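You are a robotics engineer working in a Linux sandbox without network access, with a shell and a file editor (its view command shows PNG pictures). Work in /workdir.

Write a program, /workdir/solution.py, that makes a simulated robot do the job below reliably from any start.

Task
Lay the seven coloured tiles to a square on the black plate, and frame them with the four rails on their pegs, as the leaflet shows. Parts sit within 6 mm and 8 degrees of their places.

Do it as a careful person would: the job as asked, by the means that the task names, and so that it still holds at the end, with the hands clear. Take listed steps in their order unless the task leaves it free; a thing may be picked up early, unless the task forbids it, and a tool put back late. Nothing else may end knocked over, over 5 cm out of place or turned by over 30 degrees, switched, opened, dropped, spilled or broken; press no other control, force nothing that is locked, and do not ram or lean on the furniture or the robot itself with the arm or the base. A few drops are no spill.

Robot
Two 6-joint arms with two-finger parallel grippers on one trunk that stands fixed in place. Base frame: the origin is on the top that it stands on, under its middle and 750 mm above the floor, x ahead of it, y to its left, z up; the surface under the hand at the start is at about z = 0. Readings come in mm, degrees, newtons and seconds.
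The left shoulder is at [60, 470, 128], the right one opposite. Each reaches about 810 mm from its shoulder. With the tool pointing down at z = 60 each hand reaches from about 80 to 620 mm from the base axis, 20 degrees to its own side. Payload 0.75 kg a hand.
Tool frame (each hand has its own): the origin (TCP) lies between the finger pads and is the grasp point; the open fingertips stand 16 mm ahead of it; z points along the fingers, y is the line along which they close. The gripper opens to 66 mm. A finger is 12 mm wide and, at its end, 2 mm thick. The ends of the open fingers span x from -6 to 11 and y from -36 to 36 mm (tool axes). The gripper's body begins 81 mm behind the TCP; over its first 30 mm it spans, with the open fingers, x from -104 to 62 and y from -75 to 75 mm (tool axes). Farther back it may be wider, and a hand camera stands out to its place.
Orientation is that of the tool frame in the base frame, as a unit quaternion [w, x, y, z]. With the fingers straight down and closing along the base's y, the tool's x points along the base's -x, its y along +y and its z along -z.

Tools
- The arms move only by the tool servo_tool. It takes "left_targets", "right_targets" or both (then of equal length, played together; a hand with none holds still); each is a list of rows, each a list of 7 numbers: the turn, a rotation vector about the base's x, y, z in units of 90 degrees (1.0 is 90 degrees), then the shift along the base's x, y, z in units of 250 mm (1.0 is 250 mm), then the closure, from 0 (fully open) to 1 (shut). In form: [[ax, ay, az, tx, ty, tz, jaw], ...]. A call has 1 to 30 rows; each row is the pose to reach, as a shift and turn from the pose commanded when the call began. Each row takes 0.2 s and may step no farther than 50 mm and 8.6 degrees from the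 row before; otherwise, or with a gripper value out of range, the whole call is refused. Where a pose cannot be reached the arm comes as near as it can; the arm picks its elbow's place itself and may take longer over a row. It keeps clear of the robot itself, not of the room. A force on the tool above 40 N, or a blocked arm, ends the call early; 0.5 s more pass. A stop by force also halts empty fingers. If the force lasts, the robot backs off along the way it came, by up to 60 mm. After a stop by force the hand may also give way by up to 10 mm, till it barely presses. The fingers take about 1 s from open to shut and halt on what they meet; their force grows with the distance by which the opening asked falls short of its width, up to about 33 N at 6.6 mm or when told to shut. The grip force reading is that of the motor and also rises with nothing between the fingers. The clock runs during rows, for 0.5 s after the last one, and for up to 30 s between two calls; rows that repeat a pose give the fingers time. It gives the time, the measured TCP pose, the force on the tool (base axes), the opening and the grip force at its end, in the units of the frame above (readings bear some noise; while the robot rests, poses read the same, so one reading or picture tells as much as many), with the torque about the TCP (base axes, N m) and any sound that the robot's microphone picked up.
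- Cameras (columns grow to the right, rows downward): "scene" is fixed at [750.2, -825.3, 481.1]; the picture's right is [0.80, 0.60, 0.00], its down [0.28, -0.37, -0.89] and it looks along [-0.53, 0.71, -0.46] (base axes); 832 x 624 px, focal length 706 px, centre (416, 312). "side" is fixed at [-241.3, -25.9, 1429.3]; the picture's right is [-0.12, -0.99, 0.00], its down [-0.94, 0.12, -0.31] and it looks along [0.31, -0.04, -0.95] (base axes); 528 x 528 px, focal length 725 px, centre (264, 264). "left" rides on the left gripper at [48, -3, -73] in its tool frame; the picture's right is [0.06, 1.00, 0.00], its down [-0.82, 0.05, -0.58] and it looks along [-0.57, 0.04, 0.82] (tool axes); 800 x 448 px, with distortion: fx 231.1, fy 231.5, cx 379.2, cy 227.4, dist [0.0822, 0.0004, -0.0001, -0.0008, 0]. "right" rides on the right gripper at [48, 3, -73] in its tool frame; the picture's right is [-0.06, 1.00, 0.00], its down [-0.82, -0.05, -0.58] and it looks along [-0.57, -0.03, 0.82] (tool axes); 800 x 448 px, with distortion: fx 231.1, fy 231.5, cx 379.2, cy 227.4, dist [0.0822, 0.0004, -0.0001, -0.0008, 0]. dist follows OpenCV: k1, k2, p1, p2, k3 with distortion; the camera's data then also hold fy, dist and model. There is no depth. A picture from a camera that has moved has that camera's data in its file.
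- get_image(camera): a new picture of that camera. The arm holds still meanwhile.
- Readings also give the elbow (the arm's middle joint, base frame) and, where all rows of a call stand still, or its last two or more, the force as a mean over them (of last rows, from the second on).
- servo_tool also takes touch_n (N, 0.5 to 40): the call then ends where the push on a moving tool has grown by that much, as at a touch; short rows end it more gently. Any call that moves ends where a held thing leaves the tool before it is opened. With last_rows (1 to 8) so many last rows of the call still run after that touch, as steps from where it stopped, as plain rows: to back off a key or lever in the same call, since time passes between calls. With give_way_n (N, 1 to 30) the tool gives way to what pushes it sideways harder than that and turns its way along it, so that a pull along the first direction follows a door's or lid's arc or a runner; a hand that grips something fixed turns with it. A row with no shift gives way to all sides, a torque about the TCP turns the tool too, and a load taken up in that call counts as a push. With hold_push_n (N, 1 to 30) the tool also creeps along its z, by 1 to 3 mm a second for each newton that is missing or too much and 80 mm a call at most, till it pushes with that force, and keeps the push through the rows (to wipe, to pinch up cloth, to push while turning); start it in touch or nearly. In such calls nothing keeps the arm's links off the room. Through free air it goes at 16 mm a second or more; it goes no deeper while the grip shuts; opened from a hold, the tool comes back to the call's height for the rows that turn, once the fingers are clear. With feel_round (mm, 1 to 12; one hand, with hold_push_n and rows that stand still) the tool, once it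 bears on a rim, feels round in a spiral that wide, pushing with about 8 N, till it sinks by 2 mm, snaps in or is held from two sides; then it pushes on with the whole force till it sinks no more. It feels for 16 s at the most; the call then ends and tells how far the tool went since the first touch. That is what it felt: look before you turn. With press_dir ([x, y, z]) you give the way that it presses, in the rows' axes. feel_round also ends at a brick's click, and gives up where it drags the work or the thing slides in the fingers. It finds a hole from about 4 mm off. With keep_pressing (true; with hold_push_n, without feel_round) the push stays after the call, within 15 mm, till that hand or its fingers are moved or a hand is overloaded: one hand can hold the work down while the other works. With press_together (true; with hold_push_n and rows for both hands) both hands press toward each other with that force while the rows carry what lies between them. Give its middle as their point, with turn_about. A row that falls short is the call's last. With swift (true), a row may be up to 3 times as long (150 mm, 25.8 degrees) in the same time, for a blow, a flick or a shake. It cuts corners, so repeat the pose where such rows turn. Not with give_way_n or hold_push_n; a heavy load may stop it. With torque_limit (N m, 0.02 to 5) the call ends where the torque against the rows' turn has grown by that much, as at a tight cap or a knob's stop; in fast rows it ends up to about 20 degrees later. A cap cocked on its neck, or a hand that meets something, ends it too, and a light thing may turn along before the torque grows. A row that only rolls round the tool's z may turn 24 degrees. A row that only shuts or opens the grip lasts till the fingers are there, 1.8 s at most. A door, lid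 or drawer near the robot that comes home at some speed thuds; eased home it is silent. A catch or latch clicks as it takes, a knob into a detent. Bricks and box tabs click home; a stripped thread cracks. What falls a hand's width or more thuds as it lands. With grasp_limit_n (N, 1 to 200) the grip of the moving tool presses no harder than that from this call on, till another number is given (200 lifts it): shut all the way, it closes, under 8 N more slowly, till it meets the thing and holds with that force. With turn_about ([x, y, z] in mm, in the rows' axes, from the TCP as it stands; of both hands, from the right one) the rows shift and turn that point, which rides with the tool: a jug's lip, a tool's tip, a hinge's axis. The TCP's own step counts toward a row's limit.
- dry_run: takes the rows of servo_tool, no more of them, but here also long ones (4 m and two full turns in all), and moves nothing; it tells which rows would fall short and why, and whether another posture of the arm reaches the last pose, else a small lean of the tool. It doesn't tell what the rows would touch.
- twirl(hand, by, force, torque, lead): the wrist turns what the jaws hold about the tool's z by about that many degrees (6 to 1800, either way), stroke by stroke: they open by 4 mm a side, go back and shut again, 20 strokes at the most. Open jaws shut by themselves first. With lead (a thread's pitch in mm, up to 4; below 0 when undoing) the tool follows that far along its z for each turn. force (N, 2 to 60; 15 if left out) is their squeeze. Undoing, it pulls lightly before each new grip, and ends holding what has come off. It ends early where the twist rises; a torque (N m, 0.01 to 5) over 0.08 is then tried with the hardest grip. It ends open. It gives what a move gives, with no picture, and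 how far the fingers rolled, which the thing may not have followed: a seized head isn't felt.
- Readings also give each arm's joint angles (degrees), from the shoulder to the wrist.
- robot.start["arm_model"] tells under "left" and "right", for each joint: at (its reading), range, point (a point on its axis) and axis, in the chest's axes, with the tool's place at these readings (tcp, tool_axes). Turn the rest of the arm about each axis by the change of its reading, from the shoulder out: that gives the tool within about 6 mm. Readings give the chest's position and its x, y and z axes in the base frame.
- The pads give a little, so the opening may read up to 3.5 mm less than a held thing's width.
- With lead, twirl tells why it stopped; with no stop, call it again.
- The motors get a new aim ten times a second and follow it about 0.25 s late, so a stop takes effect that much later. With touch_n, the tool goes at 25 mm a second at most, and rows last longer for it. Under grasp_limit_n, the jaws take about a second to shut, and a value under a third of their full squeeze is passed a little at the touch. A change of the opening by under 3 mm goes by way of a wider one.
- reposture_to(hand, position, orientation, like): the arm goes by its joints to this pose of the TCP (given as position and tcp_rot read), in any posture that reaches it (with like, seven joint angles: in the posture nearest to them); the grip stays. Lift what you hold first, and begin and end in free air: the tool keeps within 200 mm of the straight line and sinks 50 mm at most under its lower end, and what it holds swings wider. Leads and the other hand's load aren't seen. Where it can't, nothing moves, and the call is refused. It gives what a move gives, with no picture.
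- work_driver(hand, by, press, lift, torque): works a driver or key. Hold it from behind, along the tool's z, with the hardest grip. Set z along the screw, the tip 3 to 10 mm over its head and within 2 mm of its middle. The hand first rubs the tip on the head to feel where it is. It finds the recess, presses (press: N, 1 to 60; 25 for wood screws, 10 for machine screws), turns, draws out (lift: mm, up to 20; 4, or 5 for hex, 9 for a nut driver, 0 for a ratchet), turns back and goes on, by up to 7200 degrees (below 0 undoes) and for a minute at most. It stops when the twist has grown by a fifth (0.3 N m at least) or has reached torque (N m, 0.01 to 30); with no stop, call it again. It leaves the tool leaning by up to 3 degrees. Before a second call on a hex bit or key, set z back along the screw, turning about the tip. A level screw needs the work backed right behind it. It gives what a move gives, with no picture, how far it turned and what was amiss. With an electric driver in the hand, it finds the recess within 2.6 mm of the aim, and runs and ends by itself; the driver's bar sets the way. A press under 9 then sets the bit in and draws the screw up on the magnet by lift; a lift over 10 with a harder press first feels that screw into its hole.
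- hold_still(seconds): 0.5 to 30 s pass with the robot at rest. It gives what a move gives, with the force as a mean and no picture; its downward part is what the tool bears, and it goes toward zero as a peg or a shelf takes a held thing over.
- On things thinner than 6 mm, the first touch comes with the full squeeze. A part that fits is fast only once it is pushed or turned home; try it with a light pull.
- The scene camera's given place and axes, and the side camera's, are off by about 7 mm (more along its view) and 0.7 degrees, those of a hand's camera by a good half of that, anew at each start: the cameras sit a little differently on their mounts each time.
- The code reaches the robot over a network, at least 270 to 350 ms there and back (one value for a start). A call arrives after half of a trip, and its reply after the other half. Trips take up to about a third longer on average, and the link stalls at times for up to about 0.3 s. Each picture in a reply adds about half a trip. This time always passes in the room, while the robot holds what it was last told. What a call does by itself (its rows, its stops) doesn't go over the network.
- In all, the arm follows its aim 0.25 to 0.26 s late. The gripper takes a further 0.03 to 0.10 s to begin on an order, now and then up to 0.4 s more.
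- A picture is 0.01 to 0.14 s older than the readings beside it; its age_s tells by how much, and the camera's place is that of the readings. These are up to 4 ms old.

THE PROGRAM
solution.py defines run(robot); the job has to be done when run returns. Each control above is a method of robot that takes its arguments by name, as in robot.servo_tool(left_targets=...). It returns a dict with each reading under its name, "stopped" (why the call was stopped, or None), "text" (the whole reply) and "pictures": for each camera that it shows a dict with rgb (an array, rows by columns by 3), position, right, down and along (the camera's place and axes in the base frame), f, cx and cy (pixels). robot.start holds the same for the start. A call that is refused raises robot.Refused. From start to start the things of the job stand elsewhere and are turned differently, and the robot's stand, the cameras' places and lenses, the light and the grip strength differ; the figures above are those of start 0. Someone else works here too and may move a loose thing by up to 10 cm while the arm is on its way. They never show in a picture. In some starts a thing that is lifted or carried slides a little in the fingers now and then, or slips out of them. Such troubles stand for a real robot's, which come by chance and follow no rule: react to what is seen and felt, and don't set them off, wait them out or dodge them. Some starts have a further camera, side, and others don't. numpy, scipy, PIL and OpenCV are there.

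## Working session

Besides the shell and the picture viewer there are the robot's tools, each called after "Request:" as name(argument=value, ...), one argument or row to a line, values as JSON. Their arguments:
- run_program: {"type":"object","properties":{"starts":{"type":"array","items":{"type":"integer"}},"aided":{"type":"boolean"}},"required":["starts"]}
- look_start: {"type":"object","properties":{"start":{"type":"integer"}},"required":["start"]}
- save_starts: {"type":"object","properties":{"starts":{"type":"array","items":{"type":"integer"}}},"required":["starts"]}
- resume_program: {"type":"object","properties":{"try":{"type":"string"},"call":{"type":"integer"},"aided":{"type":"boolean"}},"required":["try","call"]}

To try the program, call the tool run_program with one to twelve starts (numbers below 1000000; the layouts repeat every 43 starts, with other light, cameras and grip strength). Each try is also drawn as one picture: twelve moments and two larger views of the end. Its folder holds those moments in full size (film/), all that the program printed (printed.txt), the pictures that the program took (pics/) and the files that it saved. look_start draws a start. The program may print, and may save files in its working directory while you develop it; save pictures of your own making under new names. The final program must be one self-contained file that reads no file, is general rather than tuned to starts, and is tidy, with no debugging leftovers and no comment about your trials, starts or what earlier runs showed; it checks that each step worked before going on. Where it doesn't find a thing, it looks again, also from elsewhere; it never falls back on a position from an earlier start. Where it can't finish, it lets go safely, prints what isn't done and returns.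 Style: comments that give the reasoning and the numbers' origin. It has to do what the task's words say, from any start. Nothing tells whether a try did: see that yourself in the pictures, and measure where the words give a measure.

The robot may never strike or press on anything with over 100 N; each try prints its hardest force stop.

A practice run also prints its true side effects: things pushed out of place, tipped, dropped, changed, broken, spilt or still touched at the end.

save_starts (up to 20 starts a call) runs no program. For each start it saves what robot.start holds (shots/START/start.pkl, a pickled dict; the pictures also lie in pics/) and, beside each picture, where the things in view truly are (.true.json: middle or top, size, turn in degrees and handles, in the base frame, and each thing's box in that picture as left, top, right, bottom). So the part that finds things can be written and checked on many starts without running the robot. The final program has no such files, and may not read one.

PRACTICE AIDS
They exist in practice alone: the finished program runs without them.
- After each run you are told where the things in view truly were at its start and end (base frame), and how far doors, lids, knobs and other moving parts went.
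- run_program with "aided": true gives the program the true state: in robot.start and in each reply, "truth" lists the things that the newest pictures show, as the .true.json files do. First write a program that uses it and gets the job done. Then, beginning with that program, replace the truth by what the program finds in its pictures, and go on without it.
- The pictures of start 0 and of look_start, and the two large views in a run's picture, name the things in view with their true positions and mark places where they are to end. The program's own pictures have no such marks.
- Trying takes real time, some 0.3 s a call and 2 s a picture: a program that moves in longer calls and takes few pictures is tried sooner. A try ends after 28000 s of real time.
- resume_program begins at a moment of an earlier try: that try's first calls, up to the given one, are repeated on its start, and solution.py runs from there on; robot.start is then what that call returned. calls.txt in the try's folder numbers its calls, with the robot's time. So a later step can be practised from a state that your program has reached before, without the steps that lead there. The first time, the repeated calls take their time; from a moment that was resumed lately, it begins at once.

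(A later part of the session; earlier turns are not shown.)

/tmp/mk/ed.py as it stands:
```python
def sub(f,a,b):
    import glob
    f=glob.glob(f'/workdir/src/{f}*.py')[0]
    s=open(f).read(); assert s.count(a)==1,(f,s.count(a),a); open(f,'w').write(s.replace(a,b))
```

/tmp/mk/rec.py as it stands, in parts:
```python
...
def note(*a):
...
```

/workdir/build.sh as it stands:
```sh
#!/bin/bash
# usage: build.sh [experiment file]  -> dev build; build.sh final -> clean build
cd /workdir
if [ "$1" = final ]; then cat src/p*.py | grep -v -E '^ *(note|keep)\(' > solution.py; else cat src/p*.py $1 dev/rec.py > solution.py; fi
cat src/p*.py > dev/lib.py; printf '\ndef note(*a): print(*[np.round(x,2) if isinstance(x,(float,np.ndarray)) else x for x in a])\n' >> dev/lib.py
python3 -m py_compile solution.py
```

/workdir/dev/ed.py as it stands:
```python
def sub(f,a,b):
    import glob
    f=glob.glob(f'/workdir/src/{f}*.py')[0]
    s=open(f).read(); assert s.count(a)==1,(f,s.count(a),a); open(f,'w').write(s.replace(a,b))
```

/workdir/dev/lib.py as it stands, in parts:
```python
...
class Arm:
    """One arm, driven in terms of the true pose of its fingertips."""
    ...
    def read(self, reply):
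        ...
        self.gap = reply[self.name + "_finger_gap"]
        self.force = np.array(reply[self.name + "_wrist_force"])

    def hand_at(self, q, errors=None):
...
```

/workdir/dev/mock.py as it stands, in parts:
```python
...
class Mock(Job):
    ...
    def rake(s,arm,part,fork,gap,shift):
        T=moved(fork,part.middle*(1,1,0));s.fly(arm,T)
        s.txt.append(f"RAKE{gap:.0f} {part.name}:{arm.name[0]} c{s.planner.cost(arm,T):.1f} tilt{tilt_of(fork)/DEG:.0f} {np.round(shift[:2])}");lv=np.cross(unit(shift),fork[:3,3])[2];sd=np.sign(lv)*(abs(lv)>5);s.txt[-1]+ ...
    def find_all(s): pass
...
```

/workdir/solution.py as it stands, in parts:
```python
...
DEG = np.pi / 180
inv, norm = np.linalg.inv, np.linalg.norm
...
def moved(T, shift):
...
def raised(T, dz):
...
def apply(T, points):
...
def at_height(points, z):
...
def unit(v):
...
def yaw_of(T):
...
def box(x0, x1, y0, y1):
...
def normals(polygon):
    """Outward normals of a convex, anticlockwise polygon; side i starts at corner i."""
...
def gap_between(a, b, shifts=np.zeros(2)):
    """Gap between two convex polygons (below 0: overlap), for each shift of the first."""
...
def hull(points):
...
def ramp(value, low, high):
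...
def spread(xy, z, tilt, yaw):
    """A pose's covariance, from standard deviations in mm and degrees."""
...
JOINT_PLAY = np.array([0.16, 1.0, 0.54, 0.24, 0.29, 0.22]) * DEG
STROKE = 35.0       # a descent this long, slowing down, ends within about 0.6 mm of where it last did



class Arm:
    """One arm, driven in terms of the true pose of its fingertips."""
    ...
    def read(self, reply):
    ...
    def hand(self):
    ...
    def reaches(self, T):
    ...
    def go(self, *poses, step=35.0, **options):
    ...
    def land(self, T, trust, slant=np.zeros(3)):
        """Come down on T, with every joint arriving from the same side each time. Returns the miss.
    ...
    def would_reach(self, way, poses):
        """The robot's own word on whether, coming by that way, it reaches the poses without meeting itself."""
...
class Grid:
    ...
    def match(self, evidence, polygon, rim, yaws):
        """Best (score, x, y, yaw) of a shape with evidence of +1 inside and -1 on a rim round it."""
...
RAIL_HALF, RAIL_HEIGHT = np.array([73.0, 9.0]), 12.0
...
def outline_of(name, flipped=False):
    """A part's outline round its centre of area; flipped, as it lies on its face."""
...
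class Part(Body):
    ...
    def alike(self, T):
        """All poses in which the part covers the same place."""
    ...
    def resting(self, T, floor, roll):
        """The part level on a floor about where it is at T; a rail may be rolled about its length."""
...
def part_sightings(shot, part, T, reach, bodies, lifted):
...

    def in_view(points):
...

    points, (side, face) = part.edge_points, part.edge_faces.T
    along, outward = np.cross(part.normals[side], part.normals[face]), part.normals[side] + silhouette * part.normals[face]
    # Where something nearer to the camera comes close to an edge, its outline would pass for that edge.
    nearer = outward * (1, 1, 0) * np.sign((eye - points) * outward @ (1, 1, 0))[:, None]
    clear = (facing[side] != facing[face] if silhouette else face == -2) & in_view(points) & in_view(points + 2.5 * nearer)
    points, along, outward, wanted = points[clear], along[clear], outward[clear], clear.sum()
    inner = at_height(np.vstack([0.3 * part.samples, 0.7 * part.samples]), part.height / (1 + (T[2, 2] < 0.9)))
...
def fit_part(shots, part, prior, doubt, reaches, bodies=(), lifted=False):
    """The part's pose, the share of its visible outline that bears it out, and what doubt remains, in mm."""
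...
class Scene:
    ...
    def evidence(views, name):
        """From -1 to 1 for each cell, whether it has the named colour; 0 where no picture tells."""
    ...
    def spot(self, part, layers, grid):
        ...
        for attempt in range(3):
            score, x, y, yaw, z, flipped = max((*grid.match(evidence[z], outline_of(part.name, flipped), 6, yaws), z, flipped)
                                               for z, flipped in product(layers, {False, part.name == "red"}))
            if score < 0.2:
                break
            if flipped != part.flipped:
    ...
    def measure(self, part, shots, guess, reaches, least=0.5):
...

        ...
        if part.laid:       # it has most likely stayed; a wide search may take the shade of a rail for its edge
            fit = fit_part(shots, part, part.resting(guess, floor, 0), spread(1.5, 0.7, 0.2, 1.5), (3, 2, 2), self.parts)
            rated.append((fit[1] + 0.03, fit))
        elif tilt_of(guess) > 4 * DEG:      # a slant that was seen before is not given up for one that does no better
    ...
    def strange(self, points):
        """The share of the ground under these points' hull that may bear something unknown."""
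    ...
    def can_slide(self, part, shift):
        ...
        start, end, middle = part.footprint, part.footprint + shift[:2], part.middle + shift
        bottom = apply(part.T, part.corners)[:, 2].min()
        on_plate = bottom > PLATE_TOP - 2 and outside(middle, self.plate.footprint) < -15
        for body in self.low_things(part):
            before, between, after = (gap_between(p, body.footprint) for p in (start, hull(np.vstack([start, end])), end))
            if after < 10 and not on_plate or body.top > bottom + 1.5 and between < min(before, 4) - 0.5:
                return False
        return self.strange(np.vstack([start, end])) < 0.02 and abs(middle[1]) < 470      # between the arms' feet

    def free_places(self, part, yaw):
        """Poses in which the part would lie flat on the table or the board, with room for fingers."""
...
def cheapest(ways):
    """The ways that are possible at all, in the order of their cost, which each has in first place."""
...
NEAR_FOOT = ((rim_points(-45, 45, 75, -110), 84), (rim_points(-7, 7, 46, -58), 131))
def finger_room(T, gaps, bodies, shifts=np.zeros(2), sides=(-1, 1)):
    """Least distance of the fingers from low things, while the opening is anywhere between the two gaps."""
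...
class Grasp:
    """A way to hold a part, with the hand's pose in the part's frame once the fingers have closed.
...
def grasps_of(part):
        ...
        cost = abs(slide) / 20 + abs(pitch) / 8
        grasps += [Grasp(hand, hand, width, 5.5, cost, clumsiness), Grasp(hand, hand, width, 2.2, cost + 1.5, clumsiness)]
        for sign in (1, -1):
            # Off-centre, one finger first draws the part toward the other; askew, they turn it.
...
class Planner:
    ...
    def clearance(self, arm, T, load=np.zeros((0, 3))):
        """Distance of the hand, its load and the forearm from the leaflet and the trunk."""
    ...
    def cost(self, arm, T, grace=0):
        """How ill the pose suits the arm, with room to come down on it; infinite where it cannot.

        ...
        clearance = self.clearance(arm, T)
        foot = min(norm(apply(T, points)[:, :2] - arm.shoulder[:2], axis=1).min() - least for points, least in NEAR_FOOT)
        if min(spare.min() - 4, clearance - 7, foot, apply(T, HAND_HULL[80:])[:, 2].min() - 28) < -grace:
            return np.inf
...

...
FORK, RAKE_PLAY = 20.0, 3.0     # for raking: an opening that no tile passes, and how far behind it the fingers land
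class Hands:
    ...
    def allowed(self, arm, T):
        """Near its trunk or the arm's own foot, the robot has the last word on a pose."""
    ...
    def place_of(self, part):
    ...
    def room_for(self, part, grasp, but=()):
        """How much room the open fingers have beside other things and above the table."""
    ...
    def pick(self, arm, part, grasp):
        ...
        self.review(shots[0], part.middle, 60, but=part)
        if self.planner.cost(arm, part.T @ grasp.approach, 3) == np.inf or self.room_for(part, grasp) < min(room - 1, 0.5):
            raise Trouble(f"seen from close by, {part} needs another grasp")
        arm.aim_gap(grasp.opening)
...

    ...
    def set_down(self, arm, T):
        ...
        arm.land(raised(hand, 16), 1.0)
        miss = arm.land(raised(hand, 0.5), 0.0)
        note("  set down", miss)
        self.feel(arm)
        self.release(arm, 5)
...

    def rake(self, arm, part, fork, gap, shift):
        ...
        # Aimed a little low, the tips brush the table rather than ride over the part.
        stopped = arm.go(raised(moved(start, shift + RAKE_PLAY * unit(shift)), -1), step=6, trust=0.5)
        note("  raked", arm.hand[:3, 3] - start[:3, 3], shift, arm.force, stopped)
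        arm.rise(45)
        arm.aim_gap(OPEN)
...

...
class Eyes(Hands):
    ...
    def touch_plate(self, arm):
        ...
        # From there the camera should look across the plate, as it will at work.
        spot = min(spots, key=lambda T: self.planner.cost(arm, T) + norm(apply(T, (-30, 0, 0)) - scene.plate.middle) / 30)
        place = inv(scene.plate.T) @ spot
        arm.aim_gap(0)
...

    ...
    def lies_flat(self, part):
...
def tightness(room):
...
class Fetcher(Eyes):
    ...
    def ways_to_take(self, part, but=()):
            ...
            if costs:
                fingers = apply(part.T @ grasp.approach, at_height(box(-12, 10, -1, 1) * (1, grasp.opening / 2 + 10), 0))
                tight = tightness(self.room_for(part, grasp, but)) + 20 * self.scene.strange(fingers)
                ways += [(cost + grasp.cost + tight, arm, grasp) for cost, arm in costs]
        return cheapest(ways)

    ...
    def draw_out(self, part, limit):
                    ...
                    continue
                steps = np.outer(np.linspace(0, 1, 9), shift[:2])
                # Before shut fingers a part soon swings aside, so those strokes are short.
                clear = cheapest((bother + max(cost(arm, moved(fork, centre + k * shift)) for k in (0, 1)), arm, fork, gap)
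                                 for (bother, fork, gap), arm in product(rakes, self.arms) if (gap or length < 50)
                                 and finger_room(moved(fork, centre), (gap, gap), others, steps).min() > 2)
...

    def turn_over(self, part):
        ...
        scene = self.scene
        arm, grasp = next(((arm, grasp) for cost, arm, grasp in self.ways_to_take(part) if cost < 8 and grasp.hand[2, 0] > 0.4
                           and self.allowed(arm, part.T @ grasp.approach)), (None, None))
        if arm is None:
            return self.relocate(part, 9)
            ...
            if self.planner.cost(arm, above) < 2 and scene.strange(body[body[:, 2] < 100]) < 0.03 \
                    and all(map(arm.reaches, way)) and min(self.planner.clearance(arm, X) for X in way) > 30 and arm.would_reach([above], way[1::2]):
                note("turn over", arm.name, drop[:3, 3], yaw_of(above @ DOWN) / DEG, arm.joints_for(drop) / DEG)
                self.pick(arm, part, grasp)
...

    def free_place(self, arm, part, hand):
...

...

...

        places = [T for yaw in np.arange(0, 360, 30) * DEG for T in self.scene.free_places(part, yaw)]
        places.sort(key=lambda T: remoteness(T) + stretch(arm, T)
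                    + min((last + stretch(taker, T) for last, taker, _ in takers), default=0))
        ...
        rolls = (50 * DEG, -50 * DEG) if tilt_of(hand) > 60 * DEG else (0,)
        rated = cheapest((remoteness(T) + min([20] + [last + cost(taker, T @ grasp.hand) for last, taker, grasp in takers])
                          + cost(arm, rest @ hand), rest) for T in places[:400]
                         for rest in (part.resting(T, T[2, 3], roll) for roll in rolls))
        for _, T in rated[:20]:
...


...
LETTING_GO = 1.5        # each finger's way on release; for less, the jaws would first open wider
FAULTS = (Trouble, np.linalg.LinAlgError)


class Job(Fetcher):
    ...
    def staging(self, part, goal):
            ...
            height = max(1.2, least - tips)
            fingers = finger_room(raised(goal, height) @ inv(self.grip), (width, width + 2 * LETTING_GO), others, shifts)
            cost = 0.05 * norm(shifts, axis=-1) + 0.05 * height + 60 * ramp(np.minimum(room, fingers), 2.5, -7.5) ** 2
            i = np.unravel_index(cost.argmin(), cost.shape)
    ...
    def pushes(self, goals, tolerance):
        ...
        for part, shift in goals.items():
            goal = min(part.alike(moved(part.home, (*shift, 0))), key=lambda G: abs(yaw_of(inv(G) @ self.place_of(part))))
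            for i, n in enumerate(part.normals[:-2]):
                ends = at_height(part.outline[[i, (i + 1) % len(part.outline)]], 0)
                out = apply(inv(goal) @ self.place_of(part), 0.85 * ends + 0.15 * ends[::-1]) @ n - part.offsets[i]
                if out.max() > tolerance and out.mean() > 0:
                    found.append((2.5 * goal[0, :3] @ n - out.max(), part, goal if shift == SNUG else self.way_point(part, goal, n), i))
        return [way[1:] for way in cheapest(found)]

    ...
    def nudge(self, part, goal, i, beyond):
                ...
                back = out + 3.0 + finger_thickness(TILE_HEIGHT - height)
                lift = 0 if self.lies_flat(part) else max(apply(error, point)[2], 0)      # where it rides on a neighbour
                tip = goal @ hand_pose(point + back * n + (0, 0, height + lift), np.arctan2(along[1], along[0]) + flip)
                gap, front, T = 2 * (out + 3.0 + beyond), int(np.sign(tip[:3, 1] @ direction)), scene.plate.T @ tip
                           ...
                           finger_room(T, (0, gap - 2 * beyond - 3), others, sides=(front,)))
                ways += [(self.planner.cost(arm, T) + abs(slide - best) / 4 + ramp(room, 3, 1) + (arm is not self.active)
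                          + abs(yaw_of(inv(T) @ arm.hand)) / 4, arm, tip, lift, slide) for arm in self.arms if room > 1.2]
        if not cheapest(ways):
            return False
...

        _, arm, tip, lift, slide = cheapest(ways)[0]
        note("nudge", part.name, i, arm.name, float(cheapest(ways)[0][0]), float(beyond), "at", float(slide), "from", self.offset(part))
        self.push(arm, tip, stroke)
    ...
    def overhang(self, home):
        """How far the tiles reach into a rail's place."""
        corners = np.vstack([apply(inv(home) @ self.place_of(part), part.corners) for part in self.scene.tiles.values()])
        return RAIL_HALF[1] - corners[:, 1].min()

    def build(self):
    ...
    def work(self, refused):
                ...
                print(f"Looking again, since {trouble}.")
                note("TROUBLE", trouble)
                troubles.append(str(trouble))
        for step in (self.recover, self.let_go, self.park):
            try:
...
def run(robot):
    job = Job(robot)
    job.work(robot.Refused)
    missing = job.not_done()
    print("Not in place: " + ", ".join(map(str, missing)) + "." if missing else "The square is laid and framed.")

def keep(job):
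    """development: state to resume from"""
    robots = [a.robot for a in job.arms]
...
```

```bash
cd /workdir && python3 - <<'E'
import sys; sys.path.insert(0,'dev')
from ed import sub
sub('p5','''    along, outward = np.cross(part.normals[side], part.normals[face]), part.normals[side] + silhouette * part.normals[face]
''','''    along = np.cross(part.normals[side], part.normals[face])
    outward = part.normals[side] + silhouette * part.normals[face]
''')
sub('p5','''    clear = (facing[side] != facing[face] if silhouette else face == -2) & in_view(points) & in_view(points + 2.5 * nearer)
''','''    clear = facing[side] != facing[face] if silhouette else face == -2
    clear &= in_view(points) & in_view(points + 2.5 * nearer)
''')
sub('p6','''            score, x, y, yaw, z, flipped = max((*grid.match(evidence[z], outline_of(part.name, flipped), 6, yaws), z, flipped)
                                               for z, flipped in product(layers, {False, part.name == "red"}))
''','''            score, x, y, yaw, z, flipped = max(
                (*grid.match(evidence[z], outline_of(part.name, flipped), 6, yaws), z, flipped)
                for z, flipped in product(layers, {False, part.name == "red"}))
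''')
sub('p6','''            fit = fit_part(shots, part, part.resting(guess, floor, 0), spread(1.5, 0.7, 0.2, 1.5), (3, 2, 2), self.parts)
''','''            stayed = part.resting(guess, floor, 0)
            fit = fit_part(shots, part, stayed, spread(1.5, 0.7, 0.2, 1.5), (3, 2, 2), self.parts)
''')
sub('p6','''            before, between, after = (gap_between(p, body.footprint) for p in (start, hull(np.vstack([start, end])), end))
''','''            before, between, after = (gap_between(outline, body.footprint) for outline in (start, swept, end))
''')
sub('p6','''        bottom = apply(part.T, part.corners)[:, 2].min()
        on_plate''','''        swept, bottom = hull(np.vstack([start, end])), apply(part.T, part.corners)[:, 2].min()
        on_plate''')
sub('p6','self.strange(np.vstack([start, end]))','self.strange(swept)')
sub('p7','''        grasps += [Grasp(hand, hand, width, 5.5, cost, clumsiness), Grasp(hand, hand, width, 2.2, cost + 1.5, clumsiness)]
''','''        grasps += [Grasp(hand, hand, width, play, cost + extra, clumsiness) for play, extra in ((5.5, 0), (2.2, 1.5))]
''')
sub('p7','''        foot = min(norm(apply(T, points)[:, :2] - arm.shoulder[:2], axis=1).min() - least for points, least in NEAR_FOOT)
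''','''        foot = min(norm((apply(T, rim) - arm.shoulder)[:, :2], axis=1).min() - least for rim, least in NEAR_FOOT)
''')
sub('p8','''        if self.planner.cost(arm, part.T @ grasp.approach, 3) == np.inf or self.room_for(part, grasp) < min(room - 1, 0.5):
''','''        if self.planner.cost(arm, part.T @ grasp.approach, 3) == np.inf \\
                or self.room_for(part, grasp) < min(room - 1, 0.5):
''')
sub('p8','''        miss = arm.land(raised(hand, 0.5), 0.0)
        note("  set down", miss)
''','''        arm.land(raised(hand, 0.5), 0.0)
        note("  set down", arm.hand[:3, 3] - hand[:3, 3])
''')
sub('p8','''        stopped = arm.go(raised(moved(start, shift + RAKE_PLAY * unit(shift)), -1), step=6, trust=0.5)
        note("  raked", arm.hand[:3, 3] - start[:3, 3], shift, arm.force, stopped)
''','''        arm.go(raised(moved(start, shift + RAKE_PLAY * unit(shift)), -1), step=6, trust=0.5)
        note("  raked", arm.hand[:3, 3] - start[:3, 3], shift, arm.force)
''')
sub('p9','''        spot = min(spots, key=lambda T: self.planner.cost(arm, T) + norm(apply(T, (-30, 0, 0)) - scene.plate.middle) / 30)
''','''        middle = scene.plate.middle
        spot = min(spots, key=lambda T: self.planner.cost(arm, T) + norm(apply(T, (-30, 0, 0)) - middle) / 30)
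''')
sub('pa','''                fingers = apply(part.T @ grasp.approach, at_height(box(-12, 10, -1, 1) * (1, grasp.opening / 2 + 10), 0))
                tight = tightness(self.room_for(part, grasp, but)) + 20 * self.scene.strange(fingers)
                ways += [(cost + grasp.cost + tight, arm, grasp) for cost, arm in costs]
''','''                fingers = at_height(box(-12, 10, -1, 1) * (1, grasp.opening / 2 + 10), 0)
                risk = 20 * self.scene.strange(apply(part.T @ grasp.approach, fingers))
                risk += tightness(self.room_for(part, grasp, but))
                ways += [(cost + grasp.cost + risk, arm, grasp) for cost, arm in costs]
''')
sub('pa','''                clear = cheapest((bother + max(cost(arm, moved(fork, centre + k * shift)) for k in (0, 1)), arm, fork, gap)
''','''                clear = cheapest((bother + max(cost(arm, moved(fork, place)) for place in ends), arm, fork, gap)
''')
sub('pa','''                steps = np.outer(np.linspace(0, 1, 9), shift[:2])
''','''                ends, steps = (centre, centre + shift), np.outer(np.linspace(0, 1, 9), shift[:2])
''')
sub('pa','''        arm, grasp = next(((arm, grasp) for cost, arm, grasp in self.ways_to_take(part) if cost < 8 and grasp.hand[2, 0] > 0.4
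                           and self.allowed(arm, part.T @ grasp.approach)), (None, None))
''','''        arm, grasp = next(((arm, grasp) for cost, arm, grasp in self.ways_to_take(part) if cost < 8
                           and grasp.hand[2, 0] > 0.4 and self.allowed(arm, part.T @ grasp.approach)), (None, None))
''')
sub('pa','''                    and all(map(arm.reaches, way)) and min(self.planner.clearance(arm, X) for X in way) > 30 and arm.would_reach([above], way[1::2]):
''','''                    and all(arm.reaches(X) and self.planner.clearance(arm, X) > 30 for X in way) \\
                    and arm.would_reach([above], way[1::2]):
''')
sub('pa','''        rated = cheapest((remoteness(T) + min([20] + [last + cost(taker, T @ grasp.hand) for last, taker, grasp in takers])
                          + cost(arm, rest @ hand), rest) for T in places[:400]
''','''        rated = cheapest((remoteness(T) + onward(T) + cost(arm, rest @ hand), rest) for T in places[:400]
''')
sub('pa','''        places = [T for yaw in np.arange(0, 360, 30) * DEG for T in self.scene.free_places(part, yaw)]
''','''        def onward(T):
            return min([20] + [last + cost(taker, T @ grasp.hand) for last, taker, grasp in takers])

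        places = [T for yaw in np.arange(0, 360, 30) * DEG for T in self.scene.free_places(part, yaw)]
''')
sub('pb','''            fingers = finger_room(raised(goal, height) @ inv(self.grip), (width, width + 2 * LETTING_GO), others, shifts)
''','''            hand = raised(goal, height) @ inv(self.grip)
            fingers = finger_room(hand, (width, width + 2 * LETTING_GO), others, shifts)
''')
sub('pb','''            goal = min(part.alike(moved(part.home, (*shift, 0))), key=lambda G: abs(yaw_of(inv(G) @ self.place_of(part))))
''','''            place = self.place_of(part)
            goal = min(part.alike(moved(part.home, (*shift, 0))), key=lambda T: abs(yaw_of(inv(T) @ place)))
''')
sub('pb','''apply(inv(goal) @ self.place_of(part), 0.85''','''apply(inv(goal) @ place, 0.85''')
sub('pb','''                    found.append((2.5 * goal[0, :3] @ n - out.max(), part, goal if shift == SNUG else self.way_point(part, goal, n), i))
''','''                    aim = goal if shift == SNUG else self.way_point(part, goal, n)
                    found.append((2.5 * goal[0, :3] @ n - out.max(), part, aim, i))
''')
sub('pb','''                lift = 0 if self.lies_flat(part) else max(apply(error, point)[2], 0)      # where it rides on a neighbour
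''','''                lift = 0 if self.lies_flat(part) else max(apply(error, point)[2], 0)     # it may ride on a neighbour
''')
sub('pb','''                ways += [(self.planner.cost(arm, T) + abs(slide - best) / 4 + ramp(room, 3, 1) + (arm is not self.active)
                          + abs(yaw_of(inv(T) @ arm.hand)) / 4, arm, tip, lift, slide) for arm in self.arms if room > 1.2]
''','''                cost = abs(slide - best) / 4 + ramp(room, 3, 1)
                ways += [(cost + self.planner.cost(arm, T) + (arm is not self.active)
                          + abs(yaw_of(inv(T) @ arm.hand)) / 4, arm, tip, lift) for arm in self.arms if room > 1.2]
''')
sub('pb','''        _, arm, tip, lift, slide = cheapest(ways)[0]
''','''        _, arm, tip, lift = cheapest(ways)[0]
''')
sub('pb','"at", float(slide),','"at", float((inv(goal) @ tip)[:3, 3] @ along),')
sub('pb','''        corners = np.vstack([apply(inv(home) @ self.place_of(part), part.corners) for part in self.scene.tiles.values()])
        return RAIL_HALF[1] - corners[:, 1].min()
''','''        return RAIL_HALF[1] - min(apply(inv(home) @ self.place_of(part), part.corners)[:, 1].min()
                                  for part in self.scene.tiles.values())
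''')
sub('pb','FAULTS = (Trouble, np.linalg.LinAlgError)\n','FAULTS = (Trouble, ValueError, cv2.error)       # a fit to a useless picture may fail in the last two ways\n')
sub('pb','''                note("TROUBLE", trouble)
                troubles.append(str(trouble))
        for step in''','''                note("TROUBLE", trouble, "" if isinstance(trouble, Trouble) else __import__("traceback").format_exc())
                troubles.append(str(trouble))

    def get_clear(self, refused):
        """End with empty hands, out of the way."""
        for step in''')
sub('pb','''    job.work(robot.Refused)
    missing = job.not_done()
    print(''','''    try:
        job.work(robot.Refused)
    finally:
        job.get_clear(robot.Refused)
    missing = job.not_done()
    print(''')
sub('p3','last did\n\n\n\nclass','last did\n\n\nclass')
E
./build.sh final; awk 'length>120{print FNR": "length}' solution.py; python3 - <<'E'
import ast,collections,re
src=open('/workdir/solution.py').read();t=ast.parse(src)
for f in ast.walk(t):
    if isinstance(f,ast.FunctionDef):
        st={n.id for n in ast.walk(f) if isinstance(n,ast.Name) and isinstance(n.ctx,ast.Store)}|{a.arg for a in f.args.args}
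        ld={n.id for n in ast.walk(f) if isinstance(n,ast.Name) and isinstance(n.ctx,ast.Load)}
        u=st-ld-{'_','self'}
        if u: print(f.name,u)
names=[n.name for n in ast.walk(t) if isinstance(n,(ast.FunctionDef,ast.ClassDef))]+[n.id for s in t.body if isinstance(s,ast.Assign) for n in ast.walk(s) if isinstance(n,ast.Name) and isinstance(n.ctx,ast.Store)]
print([n for n in names if len(re.findall(r'\b'+n+r'\b',src))<2])
attrs=collections.Counter((n.attr,type(n.ctx).__name__) for n in ast.walk(t) if isinstance(n,ast.Attribute))
print([a for a,c in attrs if c=='Store' and (a,'Load') not in attrs])
print(len(src.splitlines()))
E
cat dev/rec.py dev/x5.py
```

```text
['__str__']
['force']
2346


# ---- development only: record every reply
import pickle, time, traceback
class Recorder:
    def __init__(s, robot):
        s._r = robot; s.start = robot.start; s.Refused = robot.Refused; s.log = [('start', {}, robot.start)]
    def __getattr__(s, name):
        f = getattr(s._r, name)
        def call(**k):
            r = f(**k)
            keep = dict(r)
            if name == 'get_image':
                p = dict(r['pictures'][k['camera']]); p['png'] = cv2.imencode('.png', p.pop('rgb'), [cv2.IMWRITE_PNG_COMPRESSION, 1])[1]
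                keep['pictures'] = {k['camera']: p}
            s.log.append((name, k, keep))
            return r
        return call
NOTES = []
def note(*a):
    NOTES.append(f'[{len(REC.log) - 1}] ' + ' '.join(str(np.round(x, 2)) if isinstance(x, (float, np.ndarray)) else str(x) for x in a))
KEEP = {}
_run = run
def run(robot):
    global REC
    np.set_printoptions(precision=2, suppress=True, linewidth=200)
    REC = Recorder(robot); t = time.time(); c = time.process_time()
    try:
        _run(REC)
    except Exception:
        note(traceback.format_exc()); print('CRASH', traceback.format_exc()[-300:])
    finally:
        note('real', time.time() - t, 'cpu', time.process_time() - c)
        pickle.dump(REC.log, open('log.pkl', 'wb')); open('notes.txt', 'w').write('\n'.join(NOTES) + '\n')
        pickle.dump(KEEP, open('keep.pkl', 'wb'))

def keep(job):
    """development: state to resume from"""
    robots = [a.robot for a in job.arms]
    for a in job.arms: a.robot = None
    def enc(o):
        if isinstance(o, (Job, Arm, Scene, Planner, Body, Grid, Grasp)):
            if id(o) not in memo:
                memo[id(o)] = None; memo[id(o)] = (type(o).__name__, {k: enc(v) for k, v in o.__dict__.items() if k != "grasps"})
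            return ('@', id(o))
        if isinstance(o, dict): return {'__d': [(enc(k), enc(v)) for k, v in o.items()]}
        if isinstance(o, list): return [enc(v) for v in o]
        if isinstance(o, set): return {'__s': [enc(v) for v in o]}
        if isinstance(o, np.ndarray) and o.size > 200000: return None
        return o
    memo = {}; root = enc(job)
    KEEP.setdefault('states', {})[len(REC.log) - 1 + KEEP.get('base', 0)] = pickle.dumps((root, memo))
    for a, r in zip(job.arms, robots): a.robot = r
    note('KEPT')
def restore(data, robot):
    root, memo = pickle.loads(data)
    objs = {i: globals()[c].__new__(globals()[c]) for i, (c, _) in memo.items()}
    def dec(o):
        if isinstance(o, tuple) and len(o) == 2 and isinstance(o[0], str) and o[0] == '@': return objs[o[1]]
        if isinstance(o, dict): return {dec(k): dec(v) for k, v in o['__d']} if '__d' in o else {dec(v) for v in o['__s']}
        if isinstance(o, list): return [dec(v) for v in o]
        return o
    for i, (c, d) in memo.items(): objs[i].__dict__.update({k: dec(v) for k, v in d.items()})
    job = dec(root); job.scene.grid = Scene().grid
    for a in job.arms: a.robot = robot
    for p in job.scene.parts:
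        fresh = Part(p.name); fresh.shape(getattr(p, 'flipped', False)); fresh = fresh.__dict__
        p.__dict__.update({k: v for k, v in fresh.items() if k not in p.__dict__ or k in ('corners', 'outline', 'offsets', 'samples')})
    job.__dict__.update({k: v for k, v in getattr(Job, 'DEFAULTS', {}).items() if k not in job.__dict__})
    return job
```

```bash
cd /workdir && python3 - <<'E'
import sys; sys.path.insert(0,'dev')
from ed import sub
sub('p3','''        self.force = np.array(reply[self.name + "_wrist_force"])
''','')
s=open('dev/rec.py').read()
s=s.replace("NOTES = []\n","NOTES = []\n_read = Arm.read\ndef _read2(s, reply):\n    _read(s, reply); s.force = np.array(reply[s.name + '_wrist_force'])\nArm.read = _read2\n");open('dev/rec.py','w').write(s)
s=open('dev/mock.py').read()
s=s.replace("""lv=np.cross(unit(shift),fork[:3,3])[2];sd=np.sign(lv)*(abs(lv)>5);""","lv=sd=0;");open('dev/mock.py','w').write(s)
E
./build.sh dev/x5.py; (timeout 560 python3 dev/mock.py 21 1 8 13 2 3 7 14 19 20 23 24 > /tmp/m1.txt 2>&1 &  timeout 560 python3 dev/mock.py 28 37 6 26 30 39 18 5 25 31 32 12 > /tmp/m2.txt 2>&1; wait); cat /tmp/m1.txt /tmp/m2.txt | cut -c1-330
```

```text
21 56s rail:l rail:r->[228,-20 c0] rail:l RAKE0 pink:l c1.5 tilt25 [  2. -32.] lever0 pink:l(c6.1 g0.0 r8.4 foot160 pole425) blue:l yellow:r->[190,42 c0] yellow:l orange:l red:r->[190,55 c0] red:l purple:l green:l rail:r->[190,68 c0] rail:l rail:r->[202,55 c0] rail:l
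1 30s rail:r rail:r pink:l blue:l->[190,-70 c0] blue:r RAKE20 yellow:r c0.2 tilt25 [49. 49.] lever0 yellow:r orange:l red:r purple:l green:l rail:r rail:r
8 33s rail:r rail:r pink:l blue:l yellow:r purple:l->[240,118 c0] orange:l RAKE20 red:r c1.8 tilt25 [35. 61.] lever0 red:r purple:l green:l rail:r rail:r
13 30s rail:r rail:r pink:l->[228,68 c0] pink:r blue:l->[228,68 c0] blue:r yellow:l(c3.3 g3.1 r4.8 foot448 pole115)->[265,55 c0] yellow:l orange:l red:r(c1.6 g3.5 r4.8 foot144 pole381)->[140,-145 c0] red:r purple:l green:l rail:r rail:r(c4.4 g0.0 r7.7 foot310 pole558)
2 30s rail:r->[202,30 c0] rail:l rail:r pink:l blue:l yellow:l orange:l red:r purple:l green:l rail:r!!other15,2->[202,55 c0] rail:l rail:r(c5.2 g0.0 r9.7 foot479 pole583)
3 41s rail:r rail:r orange:l->[252,155 c0] pink:l blue:l yellow:r(c3.1 g2.0 r-9.0 foot474 pole121)->[152,68 c0] yellow:l orange:l red:r purple:l green:l(c0.0 g3.1 r4.8 foot450 pole89)->[278,168 c0] green:l rail:r->[152,68 c0] rail:l rail:r
7 34s rail:r->[202,55 c0] rail:l rail:r pink:l blue:l yellow:l RAKE20 orange:l c2.2 tilt25 [ 0. 70.] lever0 orange:l red:r purple:l green:l rail:r->[202,55 c0] rail:l rail:r
14 35s rail:l rail:r pink:l blue:l yellow:r->[202,55 c0] yellow:l orange:l red:r purple:l green:l rail:r->[202,55 c0] rail:l rail:r(c4.5 g3.5 r20.0 foot502 pole563)->[202,-20 c0] rail:r
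19 47s rail:r->[202,30 c0] rail:l rail:r pink:l(c2.3 g3.1 r4.8 foot165 pole321)->[340,230 c0] pink:l blue:l yellow:l orange:l red:r purple:l rail:r->[302,-58 c0] green:r->[178,68 c0] green:l rail:l rail:r
20 35s rail:r->[202,-20 c0] rail:l rail:r pink:l blue:l yellow:l orange:l red:r purple:l green:l rail:r->[202,55 c0] rail:l rail:r
23 31s rail:r->[202,30 c0] rail:l rail:r!!other7,-2 pink:l blue:l yellow:r->[202,68 c0] yellow:l orange:l red:r purple:l green:l rail:r->[202,55 c0] rail:l rail:r(c3.7 g1.0 r20.0 foot480 pole522)
24 28s rail:l rail:r pink:l blue:l yellow:l orange:l red:r purple:l green:l rail:r->[181,-30 c4] rail:l rail:r
28 34s rail:r rail:r pink:l blue:l yellow:r->[140,80 c0] yellow:l orange:l red:r(c2.3 g3.5 r4.8 foot169 pole305)->[178,-108 c0] red:r purple:l green:l rail:r->[152,68 c0] rail:l rail:r
37 33s rail:r rail:r pink:l blue:l->[190,18 c0] blue:r yellow:l orange:l red:r purple:l green:l rail:r rail:r(c4.5 g4.5 r6.4 foot160 pole314)->[202,-32 c0] rail:r
6 33s rail:r->[202,55 c0] rail:l rail:r pink:l(c4.9 g0.0 r8.4 foot163 pole433) blue:l yellow:l orange:l red:r purple:l green:l rail:r->[202,80 c0] rail:l rail:r
26 45s rail:r->[165,-45 c0] rail:l rail:r RAKE20 pink:l c1.3 tilt25 [ 38. -23.] lever0 pink:l blue:l yellow:l orange:l(c3.4 g3.1 r4.8 foot548 pole670)->[190,42 c0] orange:l red:r purple:l green:l rail:r->[202,42 c0] rail:l rail:l->[202,68 c0] rail:l
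30 49s rail:r->[202,55 c0] rail:l rail:r->[202,55 c0] rail:l pink:l(c5.5 g0.0 r8.4 foot157 pole365) blue:l yellow:l orange:l red:r->[190,55 c0] red:l purple:l green:l rail:r->[190,68 c0] rail:l rail:r->[202,55 c0] rail:l
39 37s rail:r rail:r pink:l blue:l yellow:r->[140,80 c0] yellow:l orange:l(c0.0 g3.1 r4.8 foot499 pole592)->[252,155 c0] orange:l red:r purple:l green:l rail:r->[152,68 c0] rail:l rail:r(c0.0 g3.5 r20.0 foot338 pole145)->[152,-82 c0] rail:r
18 40s rail:r->[202,30 c0] rail:l rail:r pink:l blue:l yellow:r->[190,55 c0] yellow:l orange:l red:r purple:l green:l rail:r->[202,55 c0] rail:l rail:r(c0.0 g0.0 r1.3 foot498 pole394)->[207,-20 c4] rail:r
5 no truth 'frame plate'
25 24s rail:r rail:r pink:l(c3.8 g0.0 r8.4 foot181 pole329) blue:l yellow:r->[140,80 c0] yellow:l orange:l red:r purple:l green:l rail:r(c3.2 g0.0 r20.0 foot487 pole440)->[152,68 c0] rail:l rail:r
31 45s rail:r->[202,42 c0] rail:l rail:r pink:l blue:l yellow:r->[190,68 c0] yellow:l orange:l red:r(c3.4 g0.3 r8.4 foot315 pole173) purple:l green:l rail:r->[202,55 c0] rail:l rail:l->[202,68 c0] rail:l
32 24s rail:r rail:r pink:l blue:l->[190,-70 c0] blue:r yellow:l orange:l red:r purple:l green:l rail:r rail:r(c3.6 g0.0 r20.0 foot460 pole608)
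12 26s rail:r rail:r pink:l->[128,80 c0] pink:r blue:l->[128,80 c0] blue:r yellow:l orange:l red:r purple:l green:r rail:r rail:r
```

Request:
run_program(
  starts=[193,173,180,179,198,185,190,177,174,195,191,197],
)

```text
start 193: the program ran to its end; ended at 1528 s after 695 calls; force stops 0; side effects: none; picture: runs/040_start193/film.png
truly, at the start (base frame, mm): frame rail middle [275.0, -113.0, 14.0], turned -3.0 degrees; frame rail middle [149.0, 52.0, 6.0], turned -99.0 degrees; frame rail middle [395.0, -98.0, 16.0], turned -79.0 degrees; frame rail middle [473.0, -197.0, 16.0], turned -70.0 degrees; large triangle tile middle [215.0, 417.0, 3.0], turned -119.0 degrees; large triangle tile middle [425.0, 407.0, 3.0], turned 140.0 degrees; small triangle tile middle [207.0, -183.0, 3.0], turned -19.0 degrees; small triangle tile middle [230.0, 284.0, 3.0], turned 33.0 degrees; parallelogram tile middle [109.0, -145.0, 3.0], turned 32.0 degrees; medium triangle tile middle [343.0, 281.0, 3.0], turned -87.0 degrees; square tile middle [166.0, 196.0, 3.0], turned -73.0 degrees; rail board middle [390.0, -110.0, 5.0], turned -90.0 degrees; frame plate middle [330.0, 125.0, 11.0], turned -90.0 degrees; tangram leaflet middle [605.0, 123.0, 133.0], turned -90.0 degrees; colour reader middle [300.0, -325.0, 14.0], turned -90.0 degrees; colour reader switch middle [335.0, -367.0, 33.0], turned to -12.0 degrees (shut -12.0, open 12.0)
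truly, at the end (base frame, mm): frame rail middle [322.0, 198.0, 20.0], turned 0.0 degrees; frame rail middle [404.0, 133.0, 20.0], turned -90.0 degrees; frame rail middle [340.0, 51.0, 20.0], turned 180.0 degrees; frame rail middle [257.0, 116.0, 20.0], turned 90.0 degrees; large triangle tile middle [391.0, 120.0, 17.0], turned -141.0 degrees; large triangle tile middle [329.0, 64.0, 17.0], turned 129.0 degrees; small triangle tile middle [364.0, 184.0, 17.0], turned -141.0 degrees; small triangle tile middle [301.0, 124.0, 17.0], turned -141.0 degrees; parallelogram tile middle [284.0, 107.0, 17.0], turned 174.0 degrees; medium triangle tile middle [287.0, 170.0, 17.0], turned 129.0 degrees; square tile middle [331.0, 154.0, 17.0], turned -45.0 degrees; read button middle [266.0, -367.0, 34.0], slid to -0.0 (shut 0.0, open 3.0); timer start button middle [230.0, -489.0, 28.0], slid to -0.0 (shut 0.0, open 3.0); colour reader switch middle [335.0, -367.0, 33.0], turned to -12.0 degrees (shut -12.0, open 12.0); timer reset button middle [230.0, -533.0, 28.0], slid to -0.0 (shut 0.0, open 3.0); puzzle timer middle [245.0, -510.0, 11.0], turned -90.0 degrees
truly, parts that move: colour reader switch turns from -12 (shut) to 12 (open) degrees: -12 at the start, -12 to -12 on the way, -12 at the end; read button slides from 0 (shut) to 3 (open) mm: -0 at the start, -0 to -0 on the way, -0 at the end; timer start button slides from 0 (shut) to 3 (open) mm: -0 at the start, -0 to -0 on the way, -0 at the end; timer reset button slides from 0 (shut) to 3 (open) mm: -0 at the start, -0 to -0 on the way, -0 at the end; turntable switch turns from -12 (shut) to 12 (open) degrees: -12 at the start, -12 to -12 on the way, -12 at the end; turntable plate turns from 0 (shut) to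 360 (open) degrees: -0 at the start, -0 to -0 on the way, -0 at the end
Looking again, since a rail is no longer where it was.
The square is laid and framed.

start 173: the program ran to its end; ended at 1392 s after 652 calls; force stops 0; side effects: none; picture: runs/040_start173/film.png
truly, at the start (base frame, mm): frame rail middle [304.0, -274.0, 16.0], turned -96.0 degrees; frame rail middle [355.0, -305.0, 16.0], turned -87.0 degrees; frame rail middle [403.0, -285.0, 16.0], turned -96.0 degrees; frame rail middle [453.0, -290.0, 16.0], turned -96.0 degrees; large triangle tile middle [118.0, 267.0, 3.0], turned 31.0 degrees; large triangle tile middle [444.0, 279.0, 3.0], turned -102.0 degrees; small triangle tile middle [179.0, -371.0, 3.0], turned -9.0 degrees; small triangle tile middle [320.0, 206.0, 3.0], turned 136.0 degrees; parallelogram tile middle [214.0, -201.0, 3.0], turned 6.0 degrees; medium triangle tile middle [360.0, 124.0, 3.0], turned -90.0 degrees; square tile middle [107.0, -12.0, 3.0], turned -28.0 degrees; colour reader switch middle [335.0, -517.0, 33.0], turned to -12.0 degrees (shut -12.0, open 12.0); wooden cube middle [425.0, 445.0, 15.0], turned -110.0 degrees; wooden cube middle [395.0, 515.0, 15.0], turned -55.0 degrees; turntable switch middle [449.0, -520.0, 27.0], turned to -12.0 degrees (shut -12.0, open 12.0); posting box lid middle [422.0, 655.0, 84.0], turned to -0.0 degrees (shut 0.0, open 105.0)
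truly, at the end (base frame, mm): frame rail middle [321.0, 48.0, 20.0], turned 0.0 degrees; frame rail middle [404.0, -16.0, 20.0], turned 90.0 degrees; frame rail middle [339.0, -98.0, 20.0], turned 0.0 degrees; frame rail middle [257.0, -34.0, 20.0], turned 90.0 degrees; large triangle tile middle [391.0, -29.0, 17.0], turned -141.0 degrees; large triangle tile middle [328.0, -86.0, 17.0], turned 129.0 degrees; small triangle tile middle [365.0, 36.0, 17.0], turned -141.0 degrees; small triangle tile middle [302.0, -24.0, 17.0], turned -141.0 degrees; parallelogram tile middle [284.0, -41.0, 17.0], turned -6.0 degrees; medium triangle tile middle [286.0, 20.0, 17.0], turned 129.0 degrees; square tile middle [331.0, 6.0, 17.0], turned -45.0 degrees; read button middle [266.0, -517.0, 34.0], slid to -0.0 (shut 0.0, open 3.0); colour reader middle [300.0, -475.0, 14.0], turned -90.0 degrees; colour reader switch middle [335.0, -517.0, 33.0], turned to -12.0 degrees (shut -12.0, open 12.0); tangram tray middle [275.0, 425.0, 5.0], turned -90.0 degrees; wooden cube middle [395.0, 515.0, 15.0], turned -55.0 degrees
truly, parts that move: colour reader switch turns from -12 (shut) to 12 (open) degrees: -12 at the start, -12 to -12 on the way, -12 at the end; turntable switch turns from -12 (shut) to 12 (open) degrees: -12 at the start, -12 to -12 on the way, -12 at the end; posting box lid turns from 0 (shut) to 105 (open) degrees: -0 at the start, -0 to -0 on the way, -0 at the end; read button slides from 0 (shut) to 3 (open) mm: -0 at the start, -0 to -0 on the way, -0 at the end; timer start button slides from 0 (shut) to 3 (open) mm: -0 at the start, -0 to -0 on the way, -0 at the end; turntable plate turns from 0 (shut) to 360 (open) degrees: -0 at the start, -0 to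 -0 on the way, -0 at the end
The square is laid and framed.

start 180: the program ran to its end; ended at 1456 s after 666 calls; force stops 0; side effects: none; picture: runs/040_start180/film.png
truly, at the start (base frame, mm): frame rail middle [265.0, -226.0, 16.0], turned -75.0 degrees; frame rail middle [315.0, -260.0, 16.0], turned -90.0 degrees; frame rail middle [365.0, -260.0, 16.0], turned -90.0 degrees; frame rail middle [415.0, -260.0, 16.0], turned -90.0 degrees; large triangle tile middle [70.0, 241.0, 3.0], turned -112.0 degrees; large triangle tile middle [330.0, 246.0, 3.0], turned -74.0 degrees; small triangle tile middle [123.0, -212.0, 3.0], turned 66.0 degrees; small triangle tile middle [372.0, 125.0, 3.0], turned -21.0 degrees; parallelogram tile middle [134.0, -326.0, 3.0], turned -133.0 degrees; medium triangle tile middle [332.0, 149.0, 3.0], turned -89.0 degrees; square tile middle [110.0, 136.0, 3.0], turned -74.0 degrees; wooden cube middle [375.0, 445.0, 15.0], turned -110.0 degrees; wooden cube middle [450.0, 465.0, 15.0], turned -85.0 degrees; posting box lid middle [372.0, 655.0, 84.0], turned to -0.0 degrees (shut 0.0, open 105.0); wooden cube middle [345.0, 515.0, 15.0], turned -55.0 degrees; wooden cube middle [420.0, 535.0, 15.0], turned -102.0 degrees
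truly, at the end (base frame, mm): frame rail middle [289.0, -99.0, 20.0], turned 180.0 degrees; frame rail middle [354.0, -16.0, 20.0], turned -90.0 degrees; frame rail middle [271.0, 49.0, 20.0], turned 180.0 degrees; frame rail middle [207.0, -34.0, 20.0], turned 90.0 degrees; large triangle tile middle [341.0, -29.0, 17.0], turned -141.0 degrees; large triangle tile middle [278.0, -86.0, 17.0], turned 129.0 degrees; small triangle tile middle [313.0, 34.0, 17.0], turned -141.0 degrees; small triangle tile middle [251.0, -26.0, 17.0], turned -141.0 degrees; parallelogram tile middle [233.0, -42.0, 17.0], turned -6.0 degrees; medium triangle tile middle [237.0, 21.0, 17.0], turned 128.0 degrees; square tile middle [280.0, 4.0, 17.0], turned -135.0 degrees; colour reader switch middle [285.0, -517.0, 33.0], turned to -12.0 degrees (shut -12.0, open 12.0); read button middle [216.0, -517.0, 34.0], slid to -0.0 (shut 0.0, open 3.0); colour reader middle [250.0, -475.0, 14.0], turned -90.0 degrees; tangram tray middle [225.0, 425.0, 5.0], turned -90.0 degrees; wooden cube middle [375.0, 445.0, 15.0], turned -110.0 degrees
truly, parts that move: posting box lid turns from 0 (shut) to 105 (open) degrees: -0 at the start, -0 to -0 on the way, -0 at the end; colour reader switch turns from -12 (shut) to 12 (open) degrees: -12 at the start, -12 to -12 on the way, -12 at the end; read button slides from 0 (shut) to 3 (open) mm: -0 at the start, -0 to -0 on the way, -0 at the end; turntable switch turns from -12 (shut) to 12 (open) degrees: -12 at the start, -12 to -12 on the way, -12 at the end
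Looking again, since the yellow tile has slid too far in the fingers.
The square is laid and framed.

start 179: the program ran to its end; ended at 1587 s after 710 calls; force stops 0; side effects: none; picture: runs/040_start179/film.png
truly, at the start (base frame, mm): frame rail middle [315.0, -160.0, 16.0], turned -90.0 degrees; frame rail middle [365.0, -160.0, 16.0], turned -90.0 degrees; frame rail middle [535.0, -242.0, 6.0], turned 78.0 degrees; frame rail middle [454.0, -196.0, 16.0], turned -107.0 degrees; large triangle tile middle [141.0, 334.0, 3.0], turned 59.0 degrees; large triangle tile middle [378.0, 362.0, 3.0], turned -120.0 degrees; small triangle tile middle [136.0, 86.0, 3.0], turned -23.0 degrees; small triangle tile middle [603.0, 335.0, 3.0], turned -15.0 degrees; parallelogram tile middle [181.0, -198.0, 3.0], turned 17.0 degrees; medium triangle tile middle [322.0, 238.0, 3.0], turned -82.0 degrees; square tile middle [222.0, 222.0, 3.0], turned -3.0 degrees; rail board middle [390.0, -160.0, 5.0], turned -90.0 degrees; frame plate middle [330.0, 75.0, 11.0], turned -90.0 degrees; tangram leaflet middle [595.0, 60.0, 133.0], turned -90.0 degrees; wooden cube middle [415.0, 475.0, 15.0], turned -78.0 degrees; colour reader middle [300.0, -375.0, 14.0], turned -90.0 degrees
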